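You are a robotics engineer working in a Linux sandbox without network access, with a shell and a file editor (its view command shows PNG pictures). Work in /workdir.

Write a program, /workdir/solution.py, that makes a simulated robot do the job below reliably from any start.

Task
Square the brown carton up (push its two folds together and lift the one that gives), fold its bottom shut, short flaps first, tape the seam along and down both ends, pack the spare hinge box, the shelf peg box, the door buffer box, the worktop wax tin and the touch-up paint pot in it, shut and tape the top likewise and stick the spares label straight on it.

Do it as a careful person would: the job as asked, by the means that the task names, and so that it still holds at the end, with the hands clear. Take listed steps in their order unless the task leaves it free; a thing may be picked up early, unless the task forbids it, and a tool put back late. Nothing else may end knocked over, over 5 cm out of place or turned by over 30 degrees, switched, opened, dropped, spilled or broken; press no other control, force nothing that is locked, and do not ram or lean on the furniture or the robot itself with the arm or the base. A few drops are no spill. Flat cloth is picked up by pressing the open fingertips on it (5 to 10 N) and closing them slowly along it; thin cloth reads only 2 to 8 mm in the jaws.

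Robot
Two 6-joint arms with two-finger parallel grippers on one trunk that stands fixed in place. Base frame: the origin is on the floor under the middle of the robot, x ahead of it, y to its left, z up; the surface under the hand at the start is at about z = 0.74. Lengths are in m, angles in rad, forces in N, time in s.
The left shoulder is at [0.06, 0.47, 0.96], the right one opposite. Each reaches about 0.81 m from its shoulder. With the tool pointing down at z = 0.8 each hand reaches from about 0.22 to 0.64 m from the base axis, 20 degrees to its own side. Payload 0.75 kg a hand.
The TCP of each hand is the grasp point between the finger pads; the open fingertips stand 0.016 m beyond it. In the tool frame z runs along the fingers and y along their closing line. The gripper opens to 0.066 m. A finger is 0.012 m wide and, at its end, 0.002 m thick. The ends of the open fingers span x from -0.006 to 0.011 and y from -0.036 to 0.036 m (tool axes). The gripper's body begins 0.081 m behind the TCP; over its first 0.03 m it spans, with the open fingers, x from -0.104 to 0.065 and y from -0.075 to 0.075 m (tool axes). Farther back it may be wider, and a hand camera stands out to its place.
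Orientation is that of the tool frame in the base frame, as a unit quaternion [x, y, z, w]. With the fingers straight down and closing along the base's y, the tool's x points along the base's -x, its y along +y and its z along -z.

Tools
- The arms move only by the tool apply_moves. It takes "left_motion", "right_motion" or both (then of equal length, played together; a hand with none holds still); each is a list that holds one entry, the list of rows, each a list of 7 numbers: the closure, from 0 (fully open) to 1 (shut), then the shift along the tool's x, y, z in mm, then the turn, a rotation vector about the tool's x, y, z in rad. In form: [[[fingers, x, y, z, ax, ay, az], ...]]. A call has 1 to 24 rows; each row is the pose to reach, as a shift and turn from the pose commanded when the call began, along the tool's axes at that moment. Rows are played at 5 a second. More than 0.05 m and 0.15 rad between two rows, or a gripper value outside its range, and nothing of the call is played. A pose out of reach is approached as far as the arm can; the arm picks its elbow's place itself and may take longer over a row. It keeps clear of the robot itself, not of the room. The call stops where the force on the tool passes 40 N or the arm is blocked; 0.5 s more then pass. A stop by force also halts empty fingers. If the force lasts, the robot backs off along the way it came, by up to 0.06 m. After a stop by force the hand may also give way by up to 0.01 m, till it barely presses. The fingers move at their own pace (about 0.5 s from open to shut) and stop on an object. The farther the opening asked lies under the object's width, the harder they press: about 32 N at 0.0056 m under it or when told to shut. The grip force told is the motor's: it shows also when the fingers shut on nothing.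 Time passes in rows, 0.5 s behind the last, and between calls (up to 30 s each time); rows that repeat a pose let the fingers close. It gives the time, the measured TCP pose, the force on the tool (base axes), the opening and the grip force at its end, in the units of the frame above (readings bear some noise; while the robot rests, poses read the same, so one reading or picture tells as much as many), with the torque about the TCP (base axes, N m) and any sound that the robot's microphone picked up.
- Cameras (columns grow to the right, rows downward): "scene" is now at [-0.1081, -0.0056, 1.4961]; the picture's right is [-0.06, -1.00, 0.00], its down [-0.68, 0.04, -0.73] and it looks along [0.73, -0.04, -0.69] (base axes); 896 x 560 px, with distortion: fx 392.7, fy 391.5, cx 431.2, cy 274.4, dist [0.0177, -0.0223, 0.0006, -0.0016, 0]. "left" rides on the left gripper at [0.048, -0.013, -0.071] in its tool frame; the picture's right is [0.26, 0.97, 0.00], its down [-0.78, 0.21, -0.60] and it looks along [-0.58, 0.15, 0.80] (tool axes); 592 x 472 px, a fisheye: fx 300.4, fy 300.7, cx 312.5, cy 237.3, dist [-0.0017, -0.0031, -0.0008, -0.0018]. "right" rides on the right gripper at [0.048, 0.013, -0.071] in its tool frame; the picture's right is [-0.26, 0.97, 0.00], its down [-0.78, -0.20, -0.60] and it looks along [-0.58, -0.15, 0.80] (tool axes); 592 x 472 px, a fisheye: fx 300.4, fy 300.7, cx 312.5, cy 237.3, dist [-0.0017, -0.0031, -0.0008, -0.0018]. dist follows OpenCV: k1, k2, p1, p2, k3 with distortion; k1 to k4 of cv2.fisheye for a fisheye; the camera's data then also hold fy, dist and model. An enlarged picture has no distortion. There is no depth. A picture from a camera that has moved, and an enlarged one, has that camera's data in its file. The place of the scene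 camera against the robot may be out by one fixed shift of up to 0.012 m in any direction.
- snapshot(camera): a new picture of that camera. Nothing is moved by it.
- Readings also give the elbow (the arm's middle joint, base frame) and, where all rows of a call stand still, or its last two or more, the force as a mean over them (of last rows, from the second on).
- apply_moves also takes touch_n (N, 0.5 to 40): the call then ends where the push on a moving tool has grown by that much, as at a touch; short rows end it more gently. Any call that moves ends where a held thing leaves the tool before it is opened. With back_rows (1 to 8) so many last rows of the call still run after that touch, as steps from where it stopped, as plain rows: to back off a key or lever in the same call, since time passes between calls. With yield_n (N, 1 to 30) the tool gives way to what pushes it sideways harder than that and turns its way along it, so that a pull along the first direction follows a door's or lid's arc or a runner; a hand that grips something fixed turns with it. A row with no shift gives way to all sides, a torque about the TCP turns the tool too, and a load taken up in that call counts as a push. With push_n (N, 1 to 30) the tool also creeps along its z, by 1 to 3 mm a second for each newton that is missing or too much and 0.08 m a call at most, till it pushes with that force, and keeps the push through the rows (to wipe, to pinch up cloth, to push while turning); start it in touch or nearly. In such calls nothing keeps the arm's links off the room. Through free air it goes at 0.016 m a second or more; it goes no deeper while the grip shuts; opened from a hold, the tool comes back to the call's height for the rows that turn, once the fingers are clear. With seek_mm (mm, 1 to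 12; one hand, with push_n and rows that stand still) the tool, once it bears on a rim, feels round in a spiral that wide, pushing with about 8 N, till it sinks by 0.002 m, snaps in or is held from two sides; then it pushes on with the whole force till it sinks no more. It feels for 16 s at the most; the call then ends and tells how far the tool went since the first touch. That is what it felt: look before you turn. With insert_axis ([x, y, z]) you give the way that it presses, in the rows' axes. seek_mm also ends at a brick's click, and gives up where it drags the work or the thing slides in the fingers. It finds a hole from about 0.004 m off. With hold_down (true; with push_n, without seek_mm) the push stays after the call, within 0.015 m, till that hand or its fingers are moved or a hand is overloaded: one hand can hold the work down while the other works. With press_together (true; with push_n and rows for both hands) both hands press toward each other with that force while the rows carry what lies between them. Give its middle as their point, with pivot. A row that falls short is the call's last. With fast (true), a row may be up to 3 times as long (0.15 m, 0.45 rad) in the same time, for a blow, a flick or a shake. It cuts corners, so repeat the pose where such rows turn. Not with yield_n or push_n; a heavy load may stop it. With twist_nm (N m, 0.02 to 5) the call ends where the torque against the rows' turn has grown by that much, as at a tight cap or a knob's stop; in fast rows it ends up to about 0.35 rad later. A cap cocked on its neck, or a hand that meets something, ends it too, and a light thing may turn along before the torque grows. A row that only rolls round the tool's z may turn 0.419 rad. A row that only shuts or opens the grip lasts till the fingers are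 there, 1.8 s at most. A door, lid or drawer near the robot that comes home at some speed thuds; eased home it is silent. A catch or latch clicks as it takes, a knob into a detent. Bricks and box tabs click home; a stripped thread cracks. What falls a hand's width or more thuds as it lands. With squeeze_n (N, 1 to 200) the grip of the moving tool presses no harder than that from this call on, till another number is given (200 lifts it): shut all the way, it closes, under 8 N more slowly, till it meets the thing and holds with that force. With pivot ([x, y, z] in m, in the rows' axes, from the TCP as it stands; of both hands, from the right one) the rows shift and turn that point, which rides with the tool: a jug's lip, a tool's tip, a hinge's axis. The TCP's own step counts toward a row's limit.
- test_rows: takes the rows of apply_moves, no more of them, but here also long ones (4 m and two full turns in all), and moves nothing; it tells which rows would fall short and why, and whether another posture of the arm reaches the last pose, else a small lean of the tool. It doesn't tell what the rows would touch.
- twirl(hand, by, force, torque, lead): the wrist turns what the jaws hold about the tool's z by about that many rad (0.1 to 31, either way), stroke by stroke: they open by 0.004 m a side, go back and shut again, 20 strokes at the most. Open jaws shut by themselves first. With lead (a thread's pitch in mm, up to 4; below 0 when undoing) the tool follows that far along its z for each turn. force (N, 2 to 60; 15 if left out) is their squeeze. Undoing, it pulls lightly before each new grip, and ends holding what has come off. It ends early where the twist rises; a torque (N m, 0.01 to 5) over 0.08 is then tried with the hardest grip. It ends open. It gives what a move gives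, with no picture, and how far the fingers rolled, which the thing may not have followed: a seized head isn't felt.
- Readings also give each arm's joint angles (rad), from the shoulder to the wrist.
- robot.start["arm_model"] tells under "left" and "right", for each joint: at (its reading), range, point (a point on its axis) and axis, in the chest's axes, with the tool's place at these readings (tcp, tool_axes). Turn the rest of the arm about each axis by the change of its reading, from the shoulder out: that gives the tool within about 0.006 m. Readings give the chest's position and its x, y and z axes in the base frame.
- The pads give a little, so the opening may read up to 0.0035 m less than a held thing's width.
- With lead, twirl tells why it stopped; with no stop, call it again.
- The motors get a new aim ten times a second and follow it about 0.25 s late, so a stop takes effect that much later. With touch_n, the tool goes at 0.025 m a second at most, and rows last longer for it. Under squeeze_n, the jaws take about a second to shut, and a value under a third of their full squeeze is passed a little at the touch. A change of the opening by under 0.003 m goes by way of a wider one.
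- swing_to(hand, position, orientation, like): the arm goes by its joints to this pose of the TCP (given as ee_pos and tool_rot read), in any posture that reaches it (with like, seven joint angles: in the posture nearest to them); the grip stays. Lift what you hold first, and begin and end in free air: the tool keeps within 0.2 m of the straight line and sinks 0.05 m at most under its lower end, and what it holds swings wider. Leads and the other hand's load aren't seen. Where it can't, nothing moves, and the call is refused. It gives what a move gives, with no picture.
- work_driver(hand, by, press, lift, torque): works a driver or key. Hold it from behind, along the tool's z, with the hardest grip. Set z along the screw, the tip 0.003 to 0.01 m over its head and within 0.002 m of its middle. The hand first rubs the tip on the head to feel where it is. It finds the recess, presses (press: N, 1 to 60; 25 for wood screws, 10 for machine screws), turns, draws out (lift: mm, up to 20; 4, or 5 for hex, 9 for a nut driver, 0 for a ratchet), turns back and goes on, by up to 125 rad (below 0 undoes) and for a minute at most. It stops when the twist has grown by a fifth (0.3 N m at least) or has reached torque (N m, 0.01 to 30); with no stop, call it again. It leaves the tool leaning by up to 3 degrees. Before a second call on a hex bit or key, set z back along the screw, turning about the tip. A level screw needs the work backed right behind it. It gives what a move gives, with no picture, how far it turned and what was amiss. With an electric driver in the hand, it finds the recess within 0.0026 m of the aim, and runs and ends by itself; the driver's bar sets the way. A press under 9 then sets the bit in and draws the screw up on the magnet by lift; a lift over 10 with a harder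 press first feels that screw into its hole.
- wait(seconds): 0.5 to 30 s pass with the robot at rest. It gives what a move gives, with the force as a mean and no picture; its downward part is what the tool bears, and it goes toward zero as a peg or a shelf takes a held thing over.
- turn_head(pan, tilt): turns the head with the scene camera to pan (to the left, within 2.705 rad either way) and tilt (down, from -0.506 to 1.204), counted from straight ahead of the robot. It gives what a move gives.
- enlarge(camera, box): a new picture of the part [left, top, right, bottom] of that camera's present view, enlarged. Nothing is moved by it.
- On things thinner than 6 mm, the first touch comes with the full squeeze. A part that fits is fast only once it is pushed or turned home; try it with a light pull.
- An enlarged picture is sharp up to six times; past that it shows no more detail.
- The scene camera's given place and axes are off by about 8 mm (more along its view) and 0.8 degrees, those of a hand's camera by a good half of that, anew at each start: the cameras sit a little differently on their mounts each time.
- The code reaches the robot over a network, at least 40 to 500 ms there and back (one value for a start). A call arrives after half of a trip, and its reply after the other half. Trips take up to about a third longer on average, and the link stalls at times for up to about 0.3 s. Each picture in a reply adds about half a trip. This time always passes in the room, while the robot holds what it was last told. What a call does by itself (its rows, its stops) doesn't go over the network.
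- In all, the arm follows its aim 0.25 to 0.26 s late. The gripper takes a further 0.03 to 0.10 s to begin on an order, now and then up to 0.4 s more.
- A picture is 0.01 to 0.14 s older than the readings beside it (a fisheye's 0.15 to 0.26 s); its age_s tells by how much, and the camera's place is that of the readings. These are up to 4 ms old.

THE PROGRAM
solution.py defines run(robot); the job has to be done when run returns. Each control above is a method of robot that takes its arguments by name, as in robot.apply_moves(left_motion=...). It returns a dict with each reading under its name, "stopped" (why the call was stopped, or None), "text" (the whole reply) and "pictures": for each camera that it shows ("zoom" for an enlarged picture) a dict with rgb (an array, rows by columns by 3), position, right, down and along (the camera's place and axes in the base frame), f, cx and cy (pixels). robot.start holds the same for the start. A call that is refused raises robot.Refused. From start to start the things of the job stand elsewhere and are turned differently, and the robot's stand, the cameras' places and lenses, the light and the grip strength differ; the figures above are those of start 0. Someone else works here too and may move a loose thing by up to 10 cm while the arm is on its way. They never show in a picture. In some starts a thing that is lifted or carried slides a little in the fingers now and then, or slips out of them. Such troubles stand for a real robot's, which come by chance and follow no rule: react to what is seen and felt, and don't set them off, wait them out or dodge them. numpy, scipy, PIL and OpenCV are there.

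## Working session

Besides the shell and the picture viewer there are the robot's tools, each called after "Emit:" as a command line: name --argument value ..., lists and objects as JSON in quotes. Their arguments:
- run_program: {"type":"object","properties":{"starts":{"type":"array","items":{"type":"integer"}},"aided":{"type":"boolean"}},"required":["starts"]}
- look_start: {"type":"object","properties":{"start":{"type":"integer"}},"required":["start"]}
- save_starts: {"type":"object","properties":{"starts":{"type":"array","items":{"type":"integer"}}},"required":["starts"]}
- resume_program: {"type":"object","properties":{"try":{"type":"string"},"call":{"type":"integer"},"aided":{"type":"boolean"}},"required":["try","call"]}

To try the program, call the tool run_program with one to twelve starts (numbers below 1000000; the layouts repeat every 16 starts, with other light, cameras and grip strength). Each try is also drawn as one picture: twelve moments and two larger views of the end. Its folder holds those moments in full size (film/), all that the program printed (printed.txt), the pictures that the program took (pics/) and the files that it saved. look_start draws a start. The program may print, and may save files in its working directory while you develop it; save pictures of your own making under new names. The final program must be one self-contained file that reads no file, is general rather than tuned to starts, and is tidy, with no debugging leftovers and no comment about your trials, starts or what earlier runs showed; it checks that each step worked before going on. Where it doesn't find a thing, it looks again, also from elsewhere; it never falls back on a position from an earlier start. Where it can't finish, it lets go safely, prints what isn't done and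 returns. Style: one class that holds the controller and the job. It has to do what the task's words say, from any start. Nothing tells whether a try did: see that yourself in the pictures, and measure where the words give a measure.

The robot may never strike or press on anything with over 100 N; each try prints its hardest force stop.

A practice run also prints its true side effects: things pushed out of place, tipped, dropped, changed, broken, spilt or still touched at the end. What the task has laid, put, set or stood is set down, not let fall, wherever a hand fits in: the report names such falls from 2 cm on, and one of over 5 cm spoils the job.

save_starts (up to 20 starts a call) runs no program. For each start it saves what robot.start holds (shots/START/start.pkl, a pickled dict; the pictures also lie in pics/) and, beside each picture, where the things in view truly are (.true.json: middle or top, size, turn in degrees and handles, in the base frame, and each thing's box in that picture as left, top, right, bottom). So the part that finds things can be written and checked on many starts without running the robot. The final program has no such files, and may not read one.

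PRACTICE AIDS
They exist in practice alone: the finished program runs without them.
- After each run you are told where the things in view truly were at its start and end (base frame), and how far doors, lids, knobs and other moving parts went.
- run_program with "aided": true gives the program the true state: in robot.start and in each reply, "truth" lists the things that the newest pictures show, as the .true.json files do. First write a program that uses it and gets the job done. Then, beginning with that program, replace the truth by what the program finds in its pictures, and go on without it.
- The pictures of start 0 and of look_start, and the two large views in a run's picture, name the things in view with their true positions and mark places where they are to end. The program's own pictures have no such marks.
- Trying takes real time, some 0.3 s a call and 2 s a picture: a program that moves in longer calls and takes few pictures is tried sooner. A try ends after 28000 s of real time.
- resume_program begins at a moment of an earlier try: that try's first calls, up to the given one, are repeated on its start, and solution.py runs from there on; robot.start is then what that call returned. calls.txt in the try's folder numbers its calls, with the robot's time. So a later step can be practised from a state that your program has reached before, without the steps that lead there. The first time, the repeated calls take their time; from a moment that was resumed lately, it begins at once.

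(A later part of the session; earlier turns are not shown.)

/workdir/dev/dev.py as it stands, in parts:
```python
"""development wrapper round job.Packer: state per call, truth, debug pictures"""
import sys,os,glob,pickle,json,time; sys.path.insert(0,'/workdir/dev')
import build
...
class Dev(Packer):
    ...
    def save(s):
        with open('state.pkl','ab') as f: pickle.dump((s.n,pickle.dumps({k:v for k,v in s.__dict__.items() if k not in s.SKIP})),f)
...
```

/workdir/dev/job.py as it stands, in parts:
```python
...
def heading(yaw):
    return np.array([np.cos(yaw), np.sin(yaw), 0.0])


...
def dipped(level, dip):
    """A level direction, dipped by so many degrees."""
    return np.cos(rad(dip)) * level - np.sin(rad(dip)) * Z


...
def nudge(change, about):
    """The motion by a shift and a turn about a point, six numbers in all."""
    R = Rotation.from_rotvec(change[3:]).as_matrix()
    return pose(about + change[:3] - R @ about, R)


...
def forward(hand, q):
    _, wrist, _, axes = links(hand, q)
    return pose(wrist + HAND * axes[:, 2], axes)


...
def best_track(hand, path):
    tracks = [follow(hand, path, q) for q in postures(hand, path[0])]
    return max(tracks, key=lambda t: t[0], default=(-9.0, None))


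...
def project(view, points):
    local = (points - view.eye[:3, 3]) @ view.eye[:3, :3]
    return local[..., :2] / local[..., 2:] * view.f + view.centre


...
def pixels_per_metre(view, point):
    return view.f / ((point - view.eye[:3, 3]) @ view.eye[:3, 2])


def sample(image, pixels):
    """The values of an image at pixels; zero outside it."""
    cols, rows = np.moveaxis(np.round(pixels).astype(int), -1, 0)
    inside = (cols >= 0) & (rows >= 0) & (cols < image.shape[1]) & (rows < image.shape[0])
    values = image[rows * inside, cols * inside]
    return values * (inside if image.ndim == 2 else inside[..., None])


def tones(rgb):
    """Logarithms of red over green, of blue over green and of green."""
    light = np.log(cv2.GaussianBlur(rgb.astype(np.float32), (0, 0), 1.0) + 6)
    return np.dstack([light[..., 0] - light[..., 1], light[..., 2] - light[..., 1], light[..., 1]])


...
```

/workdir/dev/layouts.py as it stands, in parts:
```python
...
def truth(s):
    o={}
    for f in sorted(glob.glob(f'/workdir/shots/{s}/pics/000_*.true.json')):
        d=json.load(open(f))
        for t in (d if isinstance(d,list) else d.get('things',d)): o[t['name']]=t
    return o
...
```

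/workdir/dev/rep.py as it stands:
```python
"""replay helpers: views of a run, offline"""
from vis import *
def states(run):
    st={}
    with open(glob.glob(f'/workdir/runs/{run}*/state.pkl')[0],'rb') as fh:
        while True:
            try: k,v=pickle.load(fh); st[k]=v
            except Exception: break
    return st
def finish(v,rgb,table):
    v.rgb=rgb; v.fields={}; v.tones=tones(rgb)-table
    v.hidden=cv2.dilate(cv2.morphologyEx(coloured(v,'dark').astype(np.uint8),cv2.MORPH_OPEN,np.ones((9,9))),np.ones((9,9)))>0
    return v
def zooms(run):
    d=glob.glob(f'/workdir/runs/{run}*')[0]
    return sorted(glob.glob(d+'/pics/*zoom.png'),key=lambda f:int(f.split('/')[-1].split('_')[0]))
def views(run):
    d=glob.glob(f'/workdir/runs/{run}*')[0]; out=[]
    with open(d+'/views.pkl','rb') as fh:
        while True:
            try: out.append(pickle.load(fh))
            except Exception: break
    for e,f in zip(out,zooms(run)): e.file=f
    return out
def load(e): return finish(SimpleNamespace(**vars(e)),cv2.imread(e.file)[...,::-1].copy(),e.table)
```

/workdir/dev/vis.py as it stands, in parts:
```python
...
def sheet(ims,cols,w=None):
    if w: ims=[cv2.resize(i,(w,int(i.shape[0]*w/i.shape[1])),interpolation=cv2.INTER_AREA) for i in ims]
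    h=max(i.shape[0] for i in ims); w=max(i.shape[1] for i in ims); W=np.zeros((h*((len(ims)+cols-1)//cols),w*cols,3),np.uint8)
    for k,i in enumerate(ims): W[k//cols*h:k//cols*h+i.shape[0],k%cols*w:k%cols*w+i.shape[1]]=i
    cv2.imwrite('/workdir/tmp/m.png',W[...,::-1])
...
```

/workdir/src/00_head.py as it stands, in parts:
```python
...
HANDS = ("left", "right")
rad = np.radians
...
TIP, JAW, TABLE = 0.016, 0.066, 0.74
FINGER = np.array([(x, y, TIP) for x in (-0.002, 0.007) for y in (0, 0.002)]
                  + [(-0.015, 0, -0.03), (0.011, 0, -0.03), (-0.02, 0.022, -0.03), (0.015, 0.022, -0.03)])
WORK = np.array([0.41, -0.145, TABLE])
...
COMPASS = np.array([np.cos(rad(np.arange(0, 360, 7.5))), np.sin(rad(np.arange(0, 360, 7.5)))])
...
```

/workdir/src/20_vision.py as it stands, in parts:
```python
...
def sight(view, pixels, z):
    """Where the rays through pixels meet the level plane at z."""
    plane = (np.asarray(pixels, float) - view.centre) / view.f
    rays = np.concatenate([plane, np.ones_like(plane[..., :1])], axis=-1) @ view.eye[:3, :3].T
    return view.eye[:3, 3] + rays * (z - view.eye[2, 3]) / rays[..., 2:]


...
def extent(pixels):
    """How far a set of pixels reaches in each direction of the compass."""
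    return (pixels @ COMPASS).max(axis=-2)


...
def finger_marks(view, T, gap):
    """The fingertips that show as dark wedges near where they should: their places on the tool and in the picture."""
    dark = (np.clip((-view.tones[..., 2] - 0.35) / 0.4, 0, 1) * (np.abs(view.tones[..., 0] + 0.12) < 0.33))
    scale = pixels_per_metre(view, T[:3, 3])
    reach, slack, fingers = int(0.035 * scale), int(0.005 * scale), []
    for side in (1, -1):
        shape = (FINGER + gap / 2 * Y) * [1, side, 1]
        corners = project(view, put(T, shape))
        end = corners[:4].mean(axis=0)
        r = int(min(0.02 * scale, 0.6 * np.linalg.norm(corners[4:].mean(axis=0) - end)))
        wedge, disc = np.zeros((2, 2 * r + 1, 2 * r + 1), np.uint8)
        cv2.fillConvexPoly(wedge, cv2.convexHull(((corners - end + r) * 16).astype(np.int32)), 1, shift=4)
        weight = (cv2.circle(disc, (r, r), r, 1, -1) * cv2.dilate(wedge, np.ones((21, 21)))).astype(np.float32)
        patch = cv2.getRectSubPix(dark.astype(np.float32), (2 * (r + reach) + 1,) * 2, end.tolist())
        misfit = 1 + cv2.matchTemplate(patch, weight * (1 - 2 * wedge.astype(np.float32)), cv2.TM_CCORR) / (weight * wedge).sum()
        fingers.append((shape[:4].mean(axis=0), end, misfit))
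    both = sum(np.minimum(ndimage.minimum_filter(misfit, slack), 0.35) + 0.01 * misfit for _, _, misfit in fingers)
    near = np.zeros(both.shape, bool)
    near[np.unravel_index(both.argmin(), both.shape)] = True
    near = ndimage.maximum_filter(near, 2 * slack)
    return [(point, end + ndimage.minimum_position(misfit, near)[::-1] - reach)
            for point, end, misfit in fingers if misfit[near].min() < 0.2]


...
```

```bash
cd /workdir; cat > /tmp/c.py <<'E'
import sys; sys.path.insert(0,'/workdir/dev')
from rep import *
G=np.mgrid[-0.025:0.025:0.0005,-0.008:0.026:0.0005,-0.035:0.022:0.0005]; P=G.reshape(3,-1).T.astype(np.float32)
acc=np.zeros(len(P)); n=0
for run in ['070_start13','071_start3']:
    marks,touch,goods=pickle.load(open(f'/workdir/tmp/cal_{run}.pkl','rb')); x=np.load(f'/workdir/tmp/x_{run}.npy')
    for k,q,e,p,uv in marks:
        v=load(e); v.eye=nudge(x[12:18],WORK)@e.eye; T=forward(HANDS[k],q+x[6*k:6*k+6])
        Q=(P+e.gap[HANDS[k]]/2*Y)*[1,np.sign(p[1]),1]
        dark=(np.clip((-v.tones[...,2]-0.35)/0.4,0,1)*(np.abs(v.tones[...,0]+0.12)<0.33))
        acc+=sample(dark,project(v,put(T,Q))); n+=1
A=(acc/n).reshape(G.shape[1:]); print(n)
for th in (0.85,):
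  for iz in range(A.shape[2]-1,0,-6):
    m=A[:,:,iz]>th
    if m.any():
        xs=G[0][:,:,iz][m]; ys=G[1][:,:,iz][m]; print(th,'z %.1f x %.1f..%.1f y %.1f..%.1f'%(1000*G[2][0,0,iz],xs.min()*1000,xs.max()*1000,ys.min()*1000,ys.max()*1000))
ims=[cv2.applyColorMap((np.clip(A.max(axis=a).T*2-1,0,1)*255).astype(np.uint8),cv2.COLORMAP_JET)[...,::-1] for a in (1,0)]
sheet([cv2.resize(i,None,fx=4,fy=4,interpolation=0) for i in ims],2)
E
python3 /tmp/c.py
```

```text
161
0.85 z 12.5 x -2.5..9.0 y -0.5..3.5
0.85 z 9.5 x -4.0..10.0 y -0.5..5.0
0.85 z 6.5 x -5.5..11.0 y -0.5..6.5
0.85 z 3.5 x -6.5..12.0 y -0.5..8.0
0.85 z 0.5 x -8.0..12.5 y -0.5..9.5
0.85 z -2.5 x -9.5..13.5 y 0.0..11.0
0.85 z -5.5 x -11.0..14.5 y 0.0..12.5
0.85 z -8.5 x -12.5..15.5 y 0.5..14.0
0.85 z -11.5 x -14.0..16.0 y 0.5..15.5
0.85 z -14.5 x -15.0..17.0 y 1.0..17.5
0.85 z -17.5 x -16.5..18.0 y 1.0..18.0
0.85 z -20.5 x -18.0..18.5 y 1.0..19.0
0.85 z -23.5 x -19.5..19.5 y 1.0..20.0
0.85 z -26.5 x -21.0..20.5 y 1.5..21.5
0.85 z -29.5 x -22.5..21.5 y 2.0..22.5
0.85 z -32.5 x -24.0..22.5 y 2.5..23.5
```

```bash
cd /workdir; cat > /tmp/c.py <<'E'
import sys; sys.path.insert(0,'/workdir/dev')
from rep import *
from scipy.optimize import minimize
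data=[]
for run in ['070_start13','071_start3']:
    marks,touch,goods=pickle.load(open(f'/workdir/tmp/cal_{run}.pkl','rb')); x=np.load(f'/workdir/tmp/x_{run}.npy')
    for k,q,e,p,uv in marks:
        v=load(e); v.eye=nudge(x[12:18],WORK)@e.eye; T=forward(HANDS[k],q+x[6*k:6*k+6])
        dark=(np.clip((-v.tones[...,2]-0.35)/0.4,0,1)*(np.abs(v.tones[...,0]+0.12)<0.33)).astype(np.float32)
        c=project(v,put(T,p)); r=int(0.02*pixels_per_metre(v,T[:3,3]))
        patch=cv2.getRectSubPix(dark,(2*r+1,2*r+1),c.tolist()); disc=cv2.circle(np.zeros(patch.shape,np.uint8),(r,r),r,1,-1)
        if (patch*disc).sum()/disc.sum()<0.3: data.append((SimpleNamespace(eye=v.eye,f=v.f,centre=v.centre),T,e.gap[HANDS[k]],np.sign(p[1]),c,r,patch,disc))
print(len(data))
def shape(a):
    a=np.array(a)/1000
    return np.array([(x,y,a[0]) for x in a[1:3] for y in a[3:5]]+[(a[5],a[10],-0.012),(a[6],a[10],-0.012),(a[7],a[9],-0.012),(a[8],a[9],-0.012)])
def cost(a,out=None):
    F=shape(a); tot=0
    for v,T,g,sd,c,r,patch,disc in data:
        co=project(v,put(T,(F+g/2*Y)*[1,sd,1])); w=np.zeros(patch.shape,np.uint8)
        cv2.fillConvexPoly(w,cv2.convexHull(((co-c+r)*16).astype(np.int32)),255,cv2.LINE_AA,4)
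        rr=int(min(r,0.75*np.linalg.norm(project(v,put(T,np.array([0,sd*(g/2+0.006),-0.012])))-c)))
        d=cv2.circle(np.zeros(patch.shape,np.uint8),(r,r),rr,1,-1)
        m=(np.abs(w/255-patch)*d).sum()/max((patch*d).sum(),50); tot+=min(m,0.5)
        if out is not None: out.append((m,patch,w))
    return tot/len(data)
a=[15,-1,8,0,2,-9,10,-10,12,12,0]
print(cost(a)); r=minimize(cost,a,method='Powell',options=dict(xtol=0.1,ftol=1e-3)); print(r.x.round(1),r.fun)
o=[]; cost(r.x,o); o.sort(key=lambda t:-t[0])
sheet([cv2.resize(np.dstack([p*255,w,w]).astype(np.uint8),(150,150)) for m,p,w in o[::4]],10)
E
time python3 /tmp/c.py
```

```text
153
0.17888462320545984
[ 15.5  -1.2   8.4   0.3   1.1 -11.3  13.4 -11.5  14.1  13.5   2.9] 0.13491887810515255
real	0m15.321s
user	0m15.081s
sys	0m0.412s
```

View /workdir/tmp/m.png

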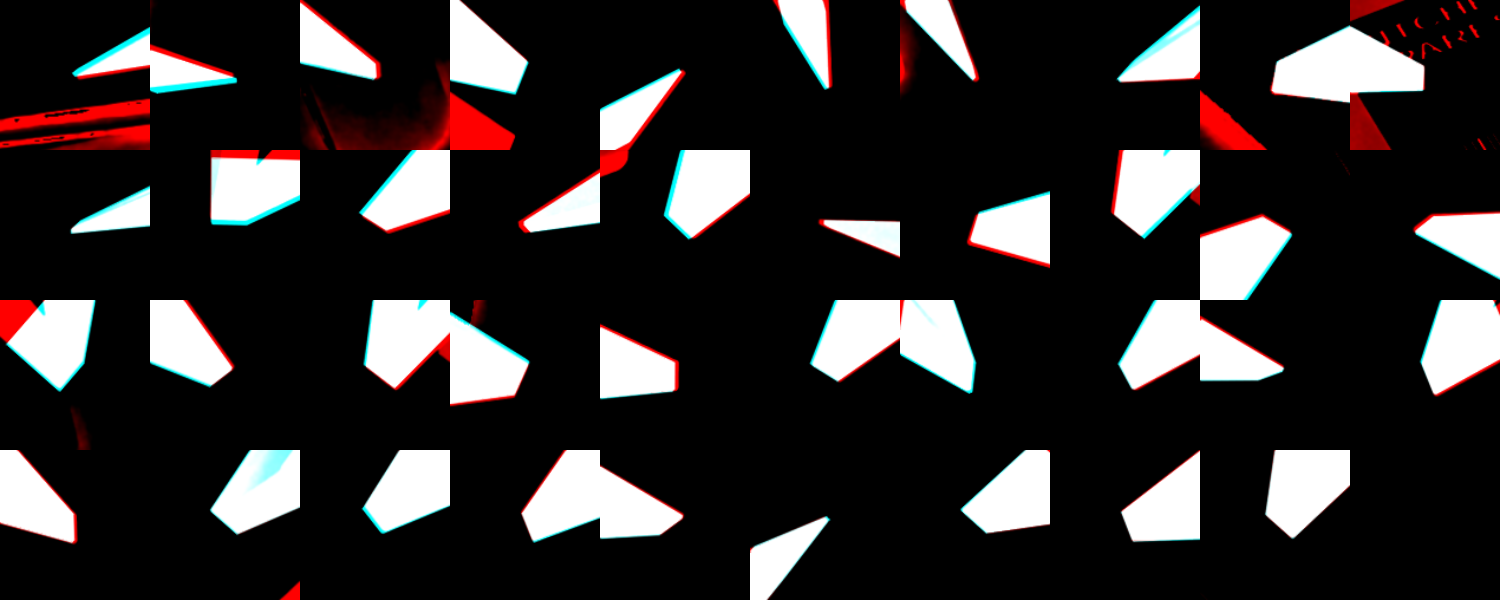

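```bash
cd /workdir; python3 - <<'E'
import re
p='src/00_head.py'; s=open(p).read()
s=re.sub(r'FINGER = np.array.*?\n.*?\n','''FINGER = np.array([(x, y, 0.0155) for x in (-0.0012, 0.0084) for y in (0.0003, 0.0012)]
                  + [(x, y, -0.012) for x in (-0.0114, 0.0137) for y in (0.0028, 0.0135)])
''',s,count=1)
s=re.sub(r'# Poses in which the fingertips.*?\n}\n\n','',s,flags=re.S)
open(p,'w').write(s)
p='src/20_vision.py'; s=open(p).read()
s=s.replace("0.6 * np.linalg.norm(corners[4:]","0.8 * np.linalg.norm(corners[4:]")
open(p,'w').write(s)
E
python3 /tmp/cal.py 070_start13 071_start3; cat > /tmp/b.py <<'E'
import sys; sys.path.insert(0,'/workdir/dev')
from rep import *
rng=np.random.default_rng(0)
for run in sys.argv[1:]:
    marks,touch,goods=pickle.load(open(f'/workdir/tmp/cal_{run}.pkl','rb'))
    def arm(x,k,q): return forward(HANDS[k],q+x[6*k:6*k+6])
    def cam(x,e): return SimpleNamespace(eye=nudge(x[12:18],WORK)@e.eye,f=e.f,centre=e.centre)
    def parts(x,marks=marks,touch=touch,goods=goods):
        m=np.array([(project(cam(x,e),put(arm(x,k,q),p))-uv)/pixels_per_metre(e,e.middle)*1000 for k,q,e,p,uv in marks])
        t=np.array([(put(arm(x,k,q),FINGER[:4])[:,2].min()-0.74)*1000 for k,q in touch]); g=[]
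        for e,P,ex,sc,n in goods:
            d=(extent(project(cam(x,e),P))-ex)/sc*1000; g.append(-d@COMPASS.T/24)
        return m,t,np.array(g)
    pr=np.r_[np.full(12,0.03),np.full(3,0.01),np.full(3,0.012)]
    def fit(marks,touch,goods=[]):
        f=lambda x:np.r_[np.concatenate([p.ravel() for p in parts(x,marks,touch,goods)])/0.7,x/pr]
        return least_squares(f,least_squares(f,np.zeros(18),x_scale=pr,loss='soft_l1').x,x_scale=pr,loss='cauchy').x
    x0=fit(marks,touch,goods); m,t,g=parts(x0); print(run,len(marks),'med',np.median(np.linalg.norm(m,axis=1)).round(2),'90%',np.percentile(np.linalg.norm(m,axis=1),90).round(2),t.round(1),np.abs(g).max(0).round(1)); np.save(f'/workdir/tmp/x_{run}.npy',x0)
    tasks=[(0,[0.35,0.2,0.76],90,0),(0,[0.28,-0.1,0.74],60,0),(0,[0.41,-0.145,0.93],33,-43),(1,[0.35,0.02,0.76],90,15),(1,[0.35,-0.4,0.74],32,90),(1,[0.45,-0.57,0.77],27,10),(1,[0.46,-0.1,0.92],70,60)]
    Q=[best_track(HANDS[k],[tip(p,dipped(heading(rad(yaw)),dip),heading(rad(yaw+90)))])[1][0] for k,p,dip,yaw in tasks]; e=marks[0][2]
    def rel(x):
        return np.array([put(arm(x,t[0],q),[0,0,TIP])-sight(cam(x,e),project(cam(x0,e),put(arm(x0,t[0],q),[0,0,TIP])),put(arm(x0,t[0],q),[0,0,TIP])[2]) for t,q in zip(tasks,Q)])
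    for N,nt in ((12,0),(12,1),(12,2),(18,2),(28,2)):
        E=[];Gs=[]
        for rep in range(5):
            keep=set()
            for k in (0,1):
                ns=sorted({m[2].n for m in marks if m[0]==k}); keep|=set(rng.permutation(ns)[:N])
            x=fit([m for m in marks if m[2].n in keep],[t for i,t in enumerate(touch) if i%2<nt]); E.append(rel(x)*1000); Gs.append(np.abs(parts(x,[],[])[2]).max())
        E=np.array(E); print(N,nt,' '.join('%.1f/%.1f'%(np.sqrt((E[:,i,:2]**2).sum(1).mean()),np.sqrt((E[:,i,2]**2).mean())) for i in range(len(tasks))),'goods',np.round(Gs,1))
E
time python3 /tmp/b.py 070_start13 071_start3
```

```text
070_start13 64 med 0.74 90% 1.56 [0.8 0.2] [1.6 1.6]
12 0 1.7/1.7 1.9/2.5 1.6/2.9 2.9/2.7 0.9/1.2 1.8/1.8 2.8/2.7 goods [1.6 2.2 2.4 4.2 1.9]
12 1 1.4/0.9 1.0/1.2 0.7/1.5 2.7/2.5 0.9/1.1 1.7/1.7 2.5/2.5 goods [2.3 2.7 2.7 2.4 1.4]
12 2 1.1/0.4 1.0/0.6 0.7/0.8 2.8/2.8 1.0/1.3 1.9/1.9 2.7/2.7 goods [3.  3.4 2.3 2.5 3.1]
18 2 0.7/0.3 0.6/0.5 0.5/0.5 1.6/1.7 0.6/0.8 1.2/1.2 1.6/1.6 goods [2.4 2.4 2.1 2.3 1.9]
28 2 0.8/0.2 1.1/0.3 0.9/0.5 0.3/0.7 0.4/0.4 0.6/0.5 0.3/0.6 goods [2.5 2.5 2.5 2.5 2.5]
071_start3 99 med 0.66 90% 1.65 [ 1.6  0.3 -0.2  0.9] [1.  1.4]
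12 0 2.8/1.8 2.7/2.7 2.3/3.4 2.3/2.1 1.4/0.9 2.0/1.5 2.5/2.2 goods [6.4 3.3 5.8 4.5 4.1]
12 1 2.3/1.2 2.6/1.7 2.3/2.3 1.6/0.6 0.8/0.4 1.6/0.5 1.6/0.7 goods [4.5 4.4 2.3 4.7 3.7]
12 2 2.4/1.0 1.9/1.4 1.5/2.2 2.4/1.0 0.9/0.3 1.9/0.6 2.6/1.2 goods [4.8 5.5 4.6 4.1 3.6]
18 2 2.1/1.0 1.9/1.5 1.6/2.2 2.3/1.2 0.9/0.4 1.8/0.7 2.6/1.2 goods [4.  4.5 4.3 4.  4.1]
28 2 2.4/1.1 2.2/1.6 1.7/2.4 2.3/1.3 1.1/0.5 1.8/0.8 2.5/1.4 goods [4.7 4.7 4.7 4.7 4.7]
real	3m6.605s
user	3m5.886s
sys	0m0.128s
```

```bash
cd /workdir; python3 - <<'E'
import sys; sys.path.insert(0,'dev')
from rep import *
V=views('071_start3')[:5]+views('070_start13')[:5]
sheet([load(e).rgb for e in [V[i] for i in (0,1,2,3,5,6,7,8,9)]],3,640)
print(V[0].size); 
for n,t in V[3].truth.items():
    if not n.startswith('brown carton '): print(n,{k:v for k,v in t.items() if k not in('name','box')})
E
```

```text
[896 563]
brown carton {'centre': [0.446, -0.131, 0.742], 'size': [0.24, 0.101, 0.004], 'yaw': -95.0, 'tilt': 0, 'foot_top_z': [0.74, 0.743]}
spare hinge box {'centre': [0.383, 0.174, 0.757], 'size': [0.078, 0.05, 0.034], 'yaw': -34.0, 'tilt': 0, 'foot_top_z': [0.74, 0.774]}
shelf peg box {'centre': [0.367, 0.077, 0.753], 'size': [0.058, 0.04, 0.026], 'yaw': 166.0, 'tilt': 0, 'foot_top_z': [0.74, 0.766]}
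door buffer box {'centre': [0.536, 0.276, 0.755], 'size': [0.07, 0.036, 0.03], 'yaw': 175.0, 'tilt': 0, 'foot_top_z': [0.74, 0.77]}
worktop wax tin {'centre': [0.608, 0.039, 0.753], 'size': [0.052, 0.052, 0.027], 'yaw': 162.0, 'tilt': 0, 'foot_top_z': [0.74, 0.767]}
touch-up paint pot {'centre': [0.581, 0.171, 0.765], 'size': [0.042, 0.042, 0.05], 'yaw': 164.0, 'tilt': 0, 'foot_top_z': [0.74, 0.79]}
spares label {'centre': [0.675, 0.196, 0.815], 'size': [0.076, 0.114, 0.0], 'yaw': -68.0, 'tilt': 0, 'foot_top_z': [0.814, 0.816]}
```

View /workdir/tmp/m.png

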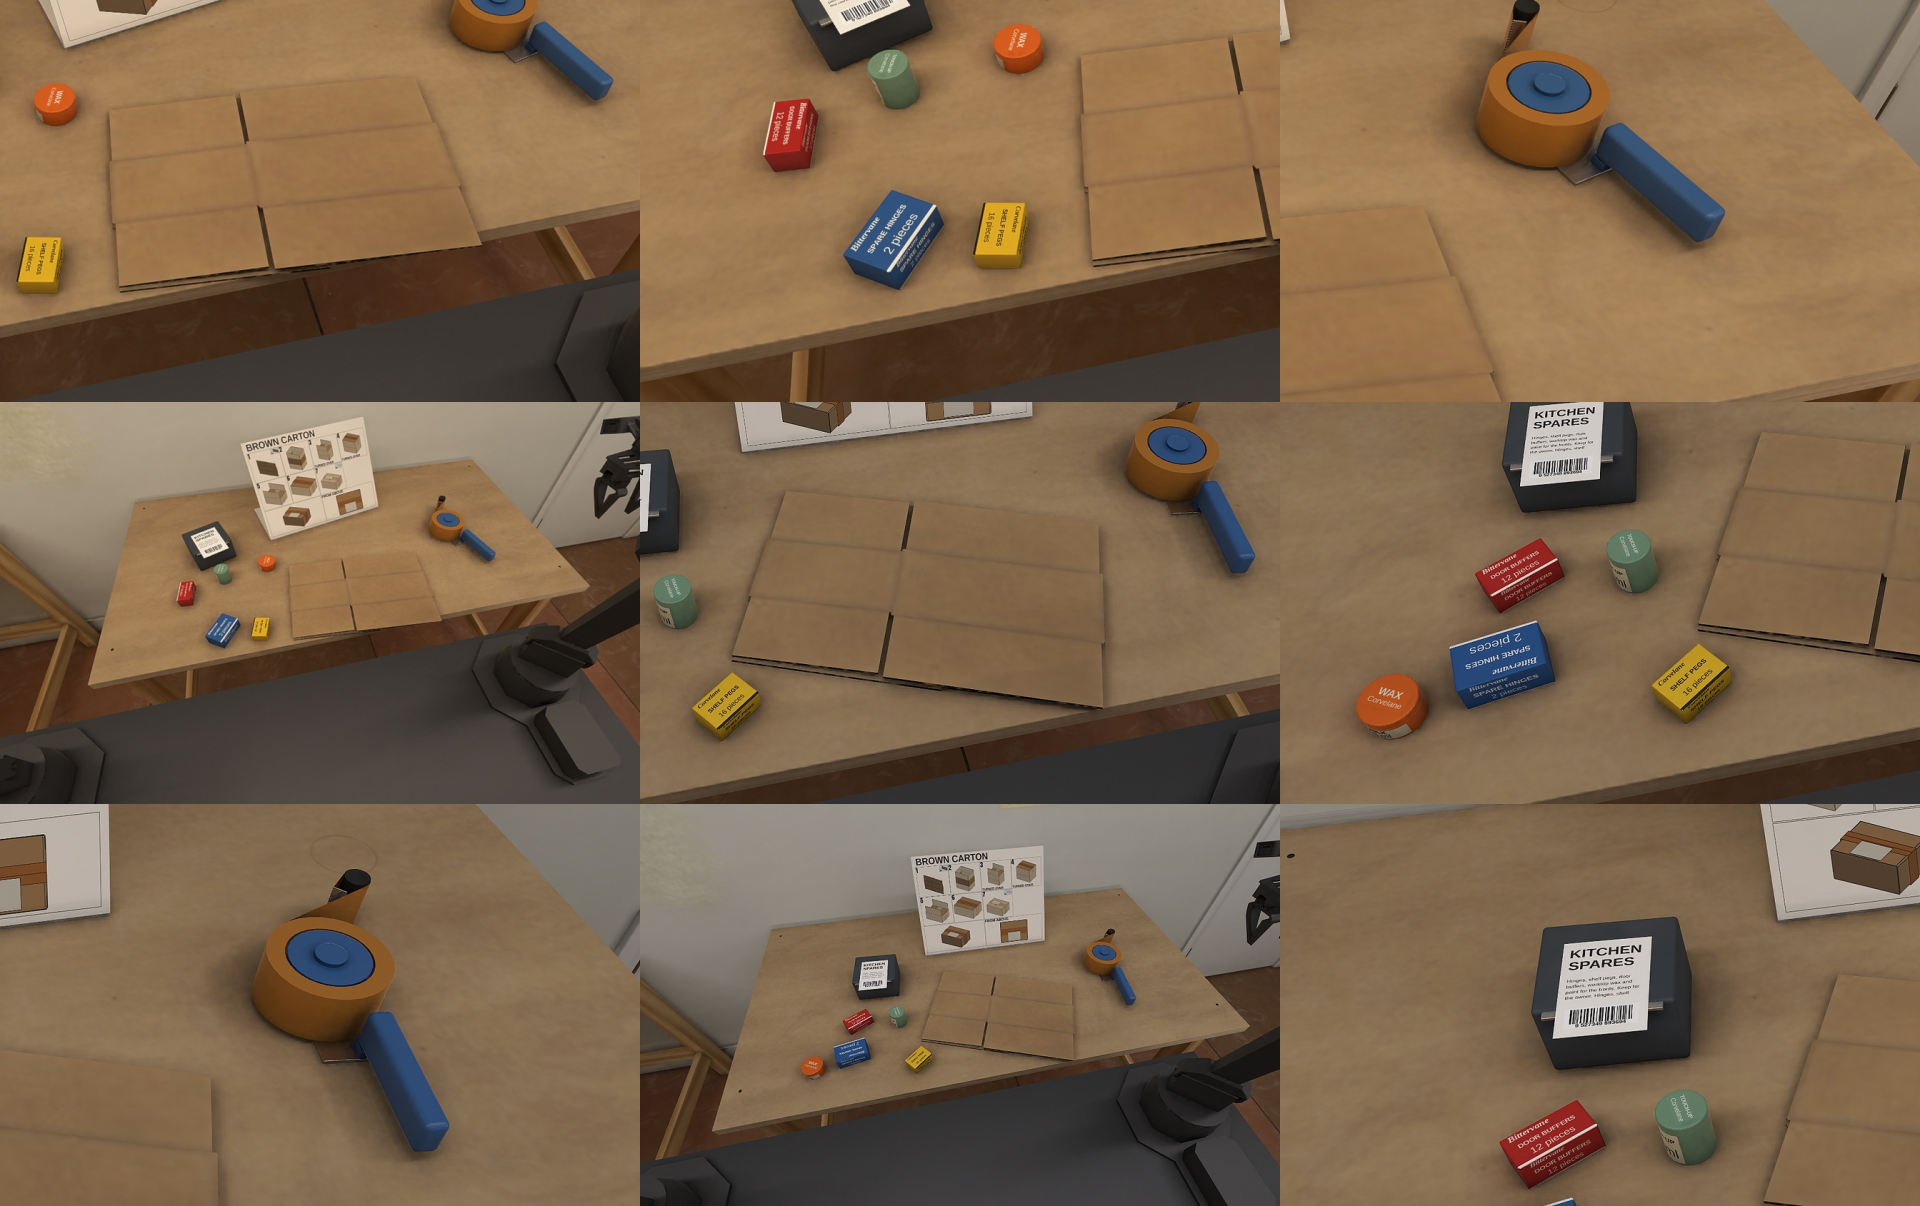

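```bash
cd /workdir; ls runs/063*; for r in 047 048 053 056 057 058; do echo "#### $(ls -d runs/$r*)"; tail -n +3 runs/$r*/solution.py; done
```

```text
calls.txt
film
film.png
pics
printed.txt
solution.py
state.pkl
#### runs/047_start13
def run(robot):
    s=Dev(robot,('046',228)); V=[0.45,-0.2,0.9]; s.view(V,0.25)
    c,a,e=tube(s); tubethings(s,c,a,e); n=np.cross(a,-Z); HF=(c[0]+c[1])/2+0.929*Z; HB=(c[2]+c[3])/2+0.929*Z
    def LP(Hn,m,el0,el1,f): return [tip(flap_pt(Hn,m,D(t),0.062,off),f*np.cos(D(el))-Z*np.sin(D(el)),np.cross(Z,f)) for t,off,el in [(0,0.035,el0)]+[(t,0.002,el0+(el1-el0)*t/90) for t in range(0,101,10)]]
    L=LP(HF,n,32,38,n); R=LP(HB,-n,45,55,unit(-n-0.6*a)); s.grip(1,'left','right')
    s.travel('left',L); s.travel('right',R); s.mark('long ready')
    for k0,k in ((1,4),(4,7),(7,10),(10,12)):
        s.move({'left':L[k0:k],'right':R[k0:k]},step=0.008); s.show(f'k{k}'); s.view(V,0.25)
    s.mark('long down')
#### runs/048_start13
def geo(s):
    c,a,e=tube(s); n=np.cross(a,-Z); O=c.mean(axis=0)+0.931*Z; f=-a
    s.things['carton']=(flat(O-0.095*Z,np.arctan2(f[1],f[0])),np.array([0.12,0.085,0.095])); return O,f,n
def run(robot):
    s=Dev(robot,('047',240)); V=[0.43,-0.17,0.9]
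    for k in ('flapF','flapB'): s.things.pop(k)
    s.by('right',0.007*Z); d=np.array([-0.05,0.005,0])
    s.move({h:shift(s.aim[h],d) for h in HANDS},step=0.008); s.view(V,0.25); O,f,n=geo(s); print('#',O)
    s.by('left',0.09*Z-0.02*n); s.grip(0,'left'); s.view(V,0.25); O,f,n=geo(s)
    L=holdpose(O-0.062*f+0.006*n+0.008*Z,heading(D(-79)),30); P=[shift(L,0.07*Z-0.01*n),L]
    s.by('right',0.03*f,step=0.008)
    s.travel('left',P); s.go('left',L,step=0.008,push=-11*Z); s.show('hold'); s.view(V,0.25)
    s.by('right',0.08*Z); s.view(V,0.25); s.show('held','left'); s.mark('held')
    G=flat([0.546,-0.595,0.769],D(-8)); takegun(s,G); s.show('gun','right'); s.mark('gun')
#### runs/053_start13
def run(robot):
    s=Dev(robot,('048',243)); V=[0.43,-0.17,0.9]; O,f,n=geo(s)
    s.by('right',0.04*f,step=0.008)
    s.by('left',0.08*Z-0.06*n); s.grip(0,'left'); s.view(V,0.25); O,f,n=geo(s)
    Hn=O-0.083*n-0.05*f-0.002*Z
    P=[holdpose(flap_pt(Hn,n,D(t),0.066,off),n,33) for t,off in ((40,0.03),(45,0.008),(60,0.008),(75,0.008),(90,0.008))]
    s.travel('left',P); s.go('left',P[1:],step=0.008,push=[0*Z,-3*Z,-5*Z,-8*Z]); s.show('F','left'); s.view(V,0.25)
    T=s.aim['left']; piv=put(T,[0,0,TIP])+0.033*f
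    Q=[turned(T,n,D(-3)*np.sign(np.cross(n,-f)[2])*-1,piv)]; Q.append(turned(Q[0],Z,D(29),piv)); Q.append(turned(T,Z,D(29),piv))
    print('#',[put(q,[[0,0.033,TIP],[0,-0.033,TIP]])[:,2].round(4) for q in Q],best_track('left',[T]+Q)[0])
    s.go('left',Q,step=0.008,push=[-6*Z,-6*Z,-12*Z]); s.show('straddle','left'); s.view(V,0.25)
    s.by('right',0.08*Z); s.view(V,0.25); s.mark('held')
    G=flat([0.546,-0.595,0.769],D(-8)); takegun(s,G); s.show('gun','right'); s.view(V,0.25); s.mark('gun')
#### runs/056_start13
def run(robot):
    s=Dev(robot,('054',268)); O,f,n=geo(s)
    g=lambda x,h,p: gunpose(O+x*f+h*Z,D(p),f)@inverse(s.st['held'])
    fixgun(s)
    W=[(0.134,-0.022,65,-6*f),(0.134,0.005,58,-5*f),(0.133,0.02,56,-3*f),(0.118,0.028,56,0*Z),(0.108,0.014,56,-3*Z),(0.08,0.012,60,-7*Z),(0.035,0.012,64,-7*Z)]
    for k,(x,h,p,F) in enumerate(W):
        s.go('right',g(x,h,p),step=0.005,push=F); sounds(s); tshow(s,k,0.15,O+0.06*f+0.02*Z)
    s.mark('half')
    s.by('left',0.04*Z-0.03*n,step=0.01); tshow(s,'off',0.2)
    L=holdpose(O-0.05*n+0.0*f+0.008*Z,n,33); s.go('left',shift(L,0.04*Z-0.03*n)); tshow(s,'aside',0.2)
    s.go('left',[shift(L,0.01*Z),L],step=0.008,push=[0*Z,-14*Z]); s.show('hold','left'); tshow(s,'hold',0.2); s.mark('hop')
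#### runs/057_start13
def run(robot):
    s=Dev(robot,('056',288)); O,f,n=geo(s)
    g=lambda x,h,p: gunpose(O+x*f+h*Z,D(p),f)@inverse(s.st['held'])
    W=[(-0.04,0.012,54,-7*Z),(-0.11,0.012,45,-7*Z),(-0.128,0.012,44,-4*Z),(-0.14,0.0,44,0*Z),(-0.134,-0.012,44,5*f),(-0.134,-0.04,44,6*f),(-0.134,-0.07,44,6*f),(-0.134,-0.07,54,6*f),(-0.137,-0.07,64,6*f),(-0.141,-0.07,72,6*f),(-0.16,-0.075,72,0*f),(-0.18,-0.03,66,0*f)]
    for k,(x,h,p,F) in enumerate(W):
        s.go('right',g(x,h,p),step=0.006,turn=0.04,push=F); sounds(s); tshow(s,k,0.15,O-0.09*f-0.01*Z)
#### runs/058_start13
def run(robot):
    s=Dev(robot,('057',294)); O,f,n=geo(s)
    g=lambda x,h,p: gunpose(O+x*f+h*Z,D(p),f)@inverse(s.st['held'])
    W=[(-0.122,0.012,30,-5*Z),(-0.138,0.002,28,0*Z),(-0.136,-0.008,28,2*f),(-0.136,-0.02,28,2*f),(-0.136,-0.035,28,2*f),(-0.136,-0.05,30,2*f)]
    for k,(x,h,p,F) in enumerate(W):
        s.go('right',g(x,h,p),step=0.006,turn=0.04,push=F); sounds(s); tshow(s,k,0.1,O-0.12*f-0.02*Z)
```

```bash
cd /workdir; for r in 043 044 045 046 061 063 064 065 067; do echo "#### $(ls -d runs/$r*)"; tail -n +3 runs/$r*/solution.py; done; cat runs/046*/printed.txt | cut -c1-200 | head -40
```

```text
#### runs/043_start13
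def ang(s,n): return s.st['seen']['brown carton '+n]['now']
def run(robot):
    s=Dev(robot,('042',130)); V=[0.45,-0.2,0.9]; s.view(V,0.25,True)
    L=s.aim['left']; s.go('left',along(shift(L,0.03*Z),[0,0,-0.03]),step=0.005); s.view(V,0.25)
    c,a,e=tube(s); n=np.cross(a,-Z); tubethings(s,c,a,e); L=tool((c[0]+c[1])/2+1.003*Z-0.065*a+0.006*n,n*np.cos(D(30))-Z*np.sin(D(30)),-a)
    s.travel('left',[shift(L,0.04*Z),L]); s.go('left',L,step=0.005); s.show('hold','left'); s.view(V,0.25); s.mark('moved')
    for top,hold in ((90,0),(90,10),(90,30),(90,0),(120,0),(120,20)):
        c,a,e=tube(s); m=-unit(a-e*(a@e)); Hn=(c[1]+c[2])/2+0.925*Z; w=np.cross(Z,m); w*=np.sign(w@s.aim['right'][:3,1])
        t0=ang(s,'right bottom flap')
        P=[tip(flap_pt(Hn,m,D(t),0.062,0.004),-Z+0.1*m,w) for t in np.linspace(t0-12,top,6)]
        s.go('right',[shift(P[0],0.02*Z),P[0]]); s.go('right',P[1:],step=0.015); s.show('','right')
        if hold: s.call('wait',seconds=hold); s.show('','right')
        s.view(V,0.25,True); a1=ang(s,'right bottom flap'); s.go('right',P[::-1]+[shift(P[0],0.03*Z)]); s.view(V,0.25,True); a2=ang(s,'right bottom flap')
        s.call('wait',seconds=8); s.view(V,0.25,True); print('##',top,hold,a1,'->',a2,ang(s,'right bottom flap'),'wall',s.wall())
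#### runs/044_start13
def run(robot):
    s=Dev(robot,('043',182)); V=[0.45,-0.2,0.9]; s.view(V,0.25)
    c,a,e=tube(s); tubethings(s,c,a,e); m=unit(a-e*(a@e)); Hn=(c[0]+c[3])/2+0.925*Z
    P=wedgepath(Hn,m,100,np.cross(Z,-m))
    s.travel('right',P); s.go('right',P[1],step=0.01); s.show('touch','right')
    for k in (5,8,len(P)):
        s.go('right',P[k-3:k] if k<9 else P[8:],step=0.012); s.show(f'k{k}','right'); s.view(V,0.25)
    s.mark('far down')
    s.go('right',P[:2:-1]+[shift(P[3],0.04*Z)]); s.by('left',0.05*Z); s.view(V,0.25); s.mark('shorts')
    c,a,e=tube(s); n=np.cross(a,-Z); HF=(c[0]+c[1])/2+0.929*Z; HB=(c[2]+c[3])/2+0.929*Z
    def LP(Hn,m,el0,el1,f): return [tip(flap_pt(Hn,m,D(t),0.062,off),f*np.cos(D(el))-Z*np.sin(D(el)),np.cross(Z,f)) for t,off,el in [(0,0.035,el0)]+[(t,0.004,el0+(el1-el0)*t/90) for t in range(0,91,10)]]
    L=LP(HF,n,32,38,n); R=LP(HB,-n,45,55,unit(-n-0.6*a)); s.grip(1,'left')
    s.travel('left',L); s.travel('right',R); s.mark('long ready')
    for k in (2,4,6,8):
        s.move({'left':L[k-1:k+1],'right':R[k-1:k+1]},step=0.008); s.show(f'k{k}'); s.view(V,0.25)
#### runs/045_start13
def run(robot):
    s=Dev(robot,('044',194)); V=[0.45,-0.2,0.9]; s.view(V,0.25)
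    c,a,e=tube(s); tubethings(s,c,a,e); m=-unit(a-e*(a@e)); Hn=c[1]+0.045*e+0.925*Z
    z=-Z*np.cos(D(25))-e*np.sin(D(25))
    def T(x,dz,g):
        o=tip(Hn+(x-g/2)*m+dz*Z,z,m)
        return o if o[:3,0]@e>0 else tip(Hn+(x-g/2)*m+dz*Z,z,-m)
    P=[T(0.05,0.06,0.066),T(0.055,0.0,0.066),T(0.055,-0.025,0.066)]
    s.grip(0,'right'); s.travel('right',P); s.go('right',P[1:],step=0.008); s.show('in','right'); s.view(V,0.25)
    for g in (0.045,0.03,0.022,0.016):
        s.closure['right']=1-g/0.066; s.go('right',T(g-0.003,-0.025,g),step=0.003,rest=2); s.show(f'g{g}','right'); s.view(V,0.25)
    s.call('wait',seconds=10); s.view(V,0.25)
    s.grip(0.5,'right'); s.by('right',0.1*Z); s.view(V,0.25); s.mark('creased')
#### runs/046_start13
def run(robot):
    s=Dev(robot,('045',203)); V=[0.45,-0.2,0.9]
    c,a,e=tube(s); m=-unit(a-e*(a@e))
    s.closure['right']=1-0.014/0.066
    try: s.by('right',-0.008*m,step=0.003,rest=2)
    except Slip: print('slip'); s.grip(s.closure['right'],'right')
    s.show('crease','right'); s.call('wait',seconds=10); s.view(V,0.25)
    s.grip(0.5,'right'); s.by('right',0.1*Z); s.view(V,0.25); s.mark('creased')
    s.travel('left',along(s.aim['left'],[0,0,-0.1]))
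    c,a,e=tube(s); tubethings(s,c,a,e); m=unit(a-e*(a@e)); n=np.cross(a,-Z); Hn=c[0]+0.04*e+0.925*Z
    T=farcrease(Hn,m,e); P=[T(0.04,0.09),T(0.04,0.05),T(0.045,0),T(0.04,-0.028)]
    s.grip(0,'right'); print('# gaps',s.clearances('right',best_track('right',P)[1]).min(axis=0)[-3:])
    s.travel('right',P); s.go('right',P[1:],step=0.008); s.show('in','right'); s.view(V,0.25); s.mark('in')
    for g,x in ((0.045,0.028),(0.03,0.018),(0.024,0.012)):
        s.closure['right']=1-g/0.066
        try: s.go('right',T(x,-0.028,g),step=0.003,rest=2)
        except Slip: print('slip'); s.go('right',T(x,-0.028,g),step=0.003,rest=2)
        s.show(f'g{g}','right'); s.view(V,0.25)
    s.call('wait',seconds=10); s.view(V,0.25)
    s.grip(0.3,'right'); s.go('right',T(0.04,0.09)); s.view(V,0.25); s.mark('far creased')
#### runs/061_start13
def run(robot):
    s=Dev(robot,('058',300)); O,f,n=geo(s)
    g=lambda x,h,p: gunpose(O+x*f+h*Z,D(p),f)@inverse(s.st['held'])
    W=[(-0.132,-0.004,28,9*f),(-0.132,-0.03,28,9*f),(-0.132,-0.07,30,9*f),(-0.132,-0.07,56,8*f)]
    for k,(x,h,p,F) in enumerate(W):
        s.go('right',g(x,h,p),step=0.006,turn=0.04,push=F); sounds(s); tshow(s,k,0.1,O-0.12*f-0.02*Z)
    s.go('right',[g(-0.165,-0.055,52),g(-0.17,0.06,52)],step=0.012); sounds(s)
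    s.by('left',0.05*Z-0.05*n); putgun(s,flat([0.546,-0.595,0.769],D(-8))); s.view(O-0.06*f,0.14); s.mark('back')
    s.travel('left',tool([0.35,0.1,1.05],-Z,Y)); O,f,n=geo(s)
    O1=np.array([0.42,-0.165,0.931]); f1=heading(D(12))
    P=[tip(O+0.04*Z,-Z,-n),tip(O,-Z,-n),tip(O1,-Z,np.cross(Z,f1))]
    s.travel('right',P); s.go('right',P[1],step=0.01,push=-6*Z); s.go('right',P[2],step=0.01,turn=0.04,push=-6*Z); s.by('right',0.05*Z); s.view(O1,0.25); s.mark('dragged')
#### runs/063_start13
def run(robot):
    s=Dev(robot,('058',302)); O,f,n=geo(s)
    g=lambda x,h,p: gunpose(O+x*f+h*Z,D(p),f)@inverse(s.st['held'])
    def rep(k):
        sounds(s); l=s.lag('right')*1000; r=(roller(s)-put(s.aim['right'],s.nose['right']))*1000; print(f'     lag {l@f:.1f} {l[2]:.1f} nose {r@f:.1f} {r[2]:.1f}'); tshow(s,k,0.1,O-0.12*f-0.02*Z)
    for x,h in ((-0.132,-0.018),(-0.127,-0.016),(-0.122,-0.014),(-0.117,-0.012),(-0.117,-0.022),(-0.117,-0.032),(-0.117,-0.045),(-0.117,-0.06)):
        s.go('right',g(x,h,26),step=0.005,turn=0.04,push=5*f); rep(x)
    s.go('right',g(-0.124,-0.06,40),step=0.005,turn=0.04,push=5*f); rep('cut')
    s.go('right',g(-0.13,-0.06,49),step=0.005,turn=0.04,push=5*f); rep('cut')
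    s.go('right',[g(-0.165,-0.055,49),g(-0.17,0.07,50)],step=0.012); rep('off')
#### runs/064_start13
def run(robot):
    s=Dev(robot,('061',324)); V=[0.42,-0.16,0.88]; s.view(V,0.25); O,f,n=geo(s)
    C0=np.array([*O[:2],0.929-0.082]); C1=np.array([0.42,-0.19,0.74+0.082]); f1=heading(D(15))
    best=None
    for sense in (1,-1):
        o={}
        for h in HANDS:
            c=[flippaths(C0,f,C1,f1,sense,h,r,18) for r in (1,-1)]; t=[best_track(h,p) for p in c]; i=int(np.argmax([x[0] for x in t])); o[h]=(t[i][0],c[i],t[i][1])
            print('#',sense,h,i,round(t[i][0],2),None if t[i][1] is None else dict(zip(['table']+list(s.things)+['o'],s.clearances(h,t[i][1],0).min(axis=0).round(3).tolist())))
        m=min(v[0] for v in o.values())
        if best is None or m>best[0]: best=(m,o)
    P={h:best[1][h][1] for h in HANDS}; s.grip(0,'left','right')
    for h in HANDS: s.travel(h,P[h])
    s.mark('ready'); s.view(V,0.25)
    F=7; push=lambda k,i:{'left':F*n,'right':-F*n}
    s.move({h:P[h][1] for h in HANDS},step=0.005,push={'left':F*n,'right':-F*n}); s.show('pinch'); s.view(V,0.25)
    for a,b in ((2,3),(3,5),(5,7),(7,9),(9,11),(11,13)):
        s.move({h:P[h][a:b] for h in HANDS},step=0.015,turn=0.08,push={'left':F*n,'right':-F*n}); s.show(f'k{b}'); s.view(V,0.25)
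    s.move({h:P[h][13] for h in HANDS},step=0.01); s.view(V,0.25); s.mark('flipped')
#### runs/065_start13
def lab(s,tag,V,half=0.12):
    s.view(V,half,True); s.show(tag,'left'); print('   ',{k:v for k,v in s.truth.get('spares label',{}).items() if k in('centre','yaw','tilt','size')})
def run(robot):
    s=Dev(robot,('061',324)); s.view([0.42,-0.16,0.88],0.25); O,f,n=geo(s)
    s.travel('right',tool([0.3,-0.45,1.1],-Z,Y))
    Lc=np.array([0.609,0.121,0.815]); d=heading(D(-4)); E=Lc-0.057*d
    s.things['label feeder']=(flat([0.635,0.119,0.777],D(-94)),np.array([0.06,0.059,0.0375]))
    def G(p,d,el,sg): return tip(p,d*np.cos(D(el))-Z*np.sin(D(el)),sg*Z)
    c=[[G(E-0.03*d+0.015*Z,d,el,sg),G(E+0.015*d,d,el,sg),G(E-0.06*d+0.04*Z,d,el,sg)] for el in (15,20,25,30) for sg in (1,-1)]
    i=s.choose('left',c,0.55,('label feeder',),near=0.01); P=c[i]; print('#',i); sg=(1,-1)[i%2]
    s.grip(0.55,'left'); s.travel('left',P); lab(s,'before',Lc); s.go('left',P[1],step=0.006); lab(s,'in',Lc)
    s.grip(1,'left'); lab(s,'grip',Lc); s.mark('grip')
    for k in range(3):
        s.by('left',-0.035*d+0.012*Z,step=0.006); lab(s,'pull',Lc-0.03*k*d)
    s.by('left',0.15*Z,step=0.015); lab(s,'up',s.aim['left'][:3,3]+0.04*d); s.call('snapshot',camera='left'); s.mark('up')
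#### runs/067_start13
def lab(s,tag,V,half=0.13):
    s.view(V,half,True); s.show(tag); print('   ',{k:v for k,v in s.truth.get('spares label',{}).items() if k in('centre','yaw','tilt')})
def run(robot):
    s=Dev(robot,('065',342)); O,f,n=geo(s,0.929); d=heading(D(-30)); f=np.cross(Z,d); sg=np.sign(s.aim["left"][2,1]); E=O-0.065*d
    def G(p,el): return tip(p,d*np.cos(D(el))-Z*np.sin(D(el)),sg*Z)
    s.load['left']=(0,np.array([[0,0,0.05,0.04],[0,0,0.09,0.04]]))
    P=[G(E+0.024*d+0.12*Z,30),G(E+0.024*d+0.07*Z,30),G(E+0.018*d+0.045*Z,28),G(E+0.015*d+0.025*Z,25),G(E+0.015*d+0.01*Z,22)]
    s.travel('left',P); del s.load['left']; V=E+0.05*d
    for T in P[1:]:
        s.go('left',T,step=0.006); lab(s,'lay',V)
    z=unit(-Z-0.6*d); R=lambda x,h: tip(E+x*d+h*Z,z,f)
    s.grip(0.4,'right'); s.travel('right',[R(0.09,0.05),R(0.09,0)]); s.go('right',R(0.09,0.012)); s.go('right',R(0.09,0),step=0.004,push=-6*Z); lab(s,'press',V); s.mark('pressed')
    s.grip(0.8,'left'); lab(s,'open',V); s.by('left',-0.04*d+0.004*Z,step=0.006); lab(s,'out',V); s.by('left',-0.04*d+0.05*Z)
    s.go('right',R(0.01,0),step=0.008,push=-6*Z); lab(s,'wipe',V); s.by('right',0.1*Z); lab(s,'done',V)
slip
[205] crease | r [ 0.372 -0.225  0.917] e[-0.1  0.1  0.7] 0.1d F[-2. -1. -1.] g15.4
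   T[207] wall 86.0 | bot L44.4 R156.1 F-0.8 B-1.3 | top R0.7 F0.4 | ([0.438, -0.113, 0.878], -145.0, 90)
   T[210] wall 87.0 | bot L44.3 R131.9 F-0.8 B-1.3 | top R0.7 | ([0.431, -0.116, 0.876], -144.0, 90)
== creased [210]
# gaps [0.0214 0.0141 0.0731]
[216] in | r [ 0.546 -0.101  0.93 ] e[1.9 0.9 9.1] 1.4d F[0. 1. 5.] g65.8
   T[217] wall 87.7 | bot L124.4 R89.9 F-1.0 B-1.3 | top L-0.8 F0.5 | ([0.431, -0.116, 0.876], -144.0, 90)
== in [217]
[218] g0.045 | r [ 0.548 -0.098  0.927] e[ 3.6 -0.3  9.7] 1.3d F[-3. -3.  6.] g46.0
   T[219] wall 87.7 | bot L128.6 R89.9 F-0.9 B-1.3 | top L-0.8 F0.5 | ([0.436, -0.111, 0.878], -146.0, 90)
[220] g0.03 | r [ 0.552 -0.096  0.928] e[ 5.7 -1.1 13.3] 1.7d F[-3. -3.  7.] g32.4
   T[221] wall 87.7 | bot L137.8 R89.9 F-0.9 B-1.3 | top L-0.8 F0.9 | ([0.434, -0.111, 0.878], -146.0, 90)
[222] g0.024 | r [ 0.554 -0.094  0.928] e[ 5.5 -2.  14.5] 1.8d F[-2. -4.  7.] g26.8
   T[223] wall 87.7 | bot L144.4 R89.9 F-0.9 B-1.3 | top L-0.8 F1.3 | ([0.433, -0.11, 0.878], -146.0, 90)
   T[225] wall 87.7 | bot L144.9 R89.9 F-0.9 B-1.3 | top L-0.8 F1.5 | ([0.433, -0.11, 0.878], -146.0, 90)
   T[228] wall 87.7 | bot L92.1 R89.9 F-0.9 B-1.3 | top L-0.8 | ([0.433, -0.109, 0.876], -146.0, 90)
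== far creased [228]
```

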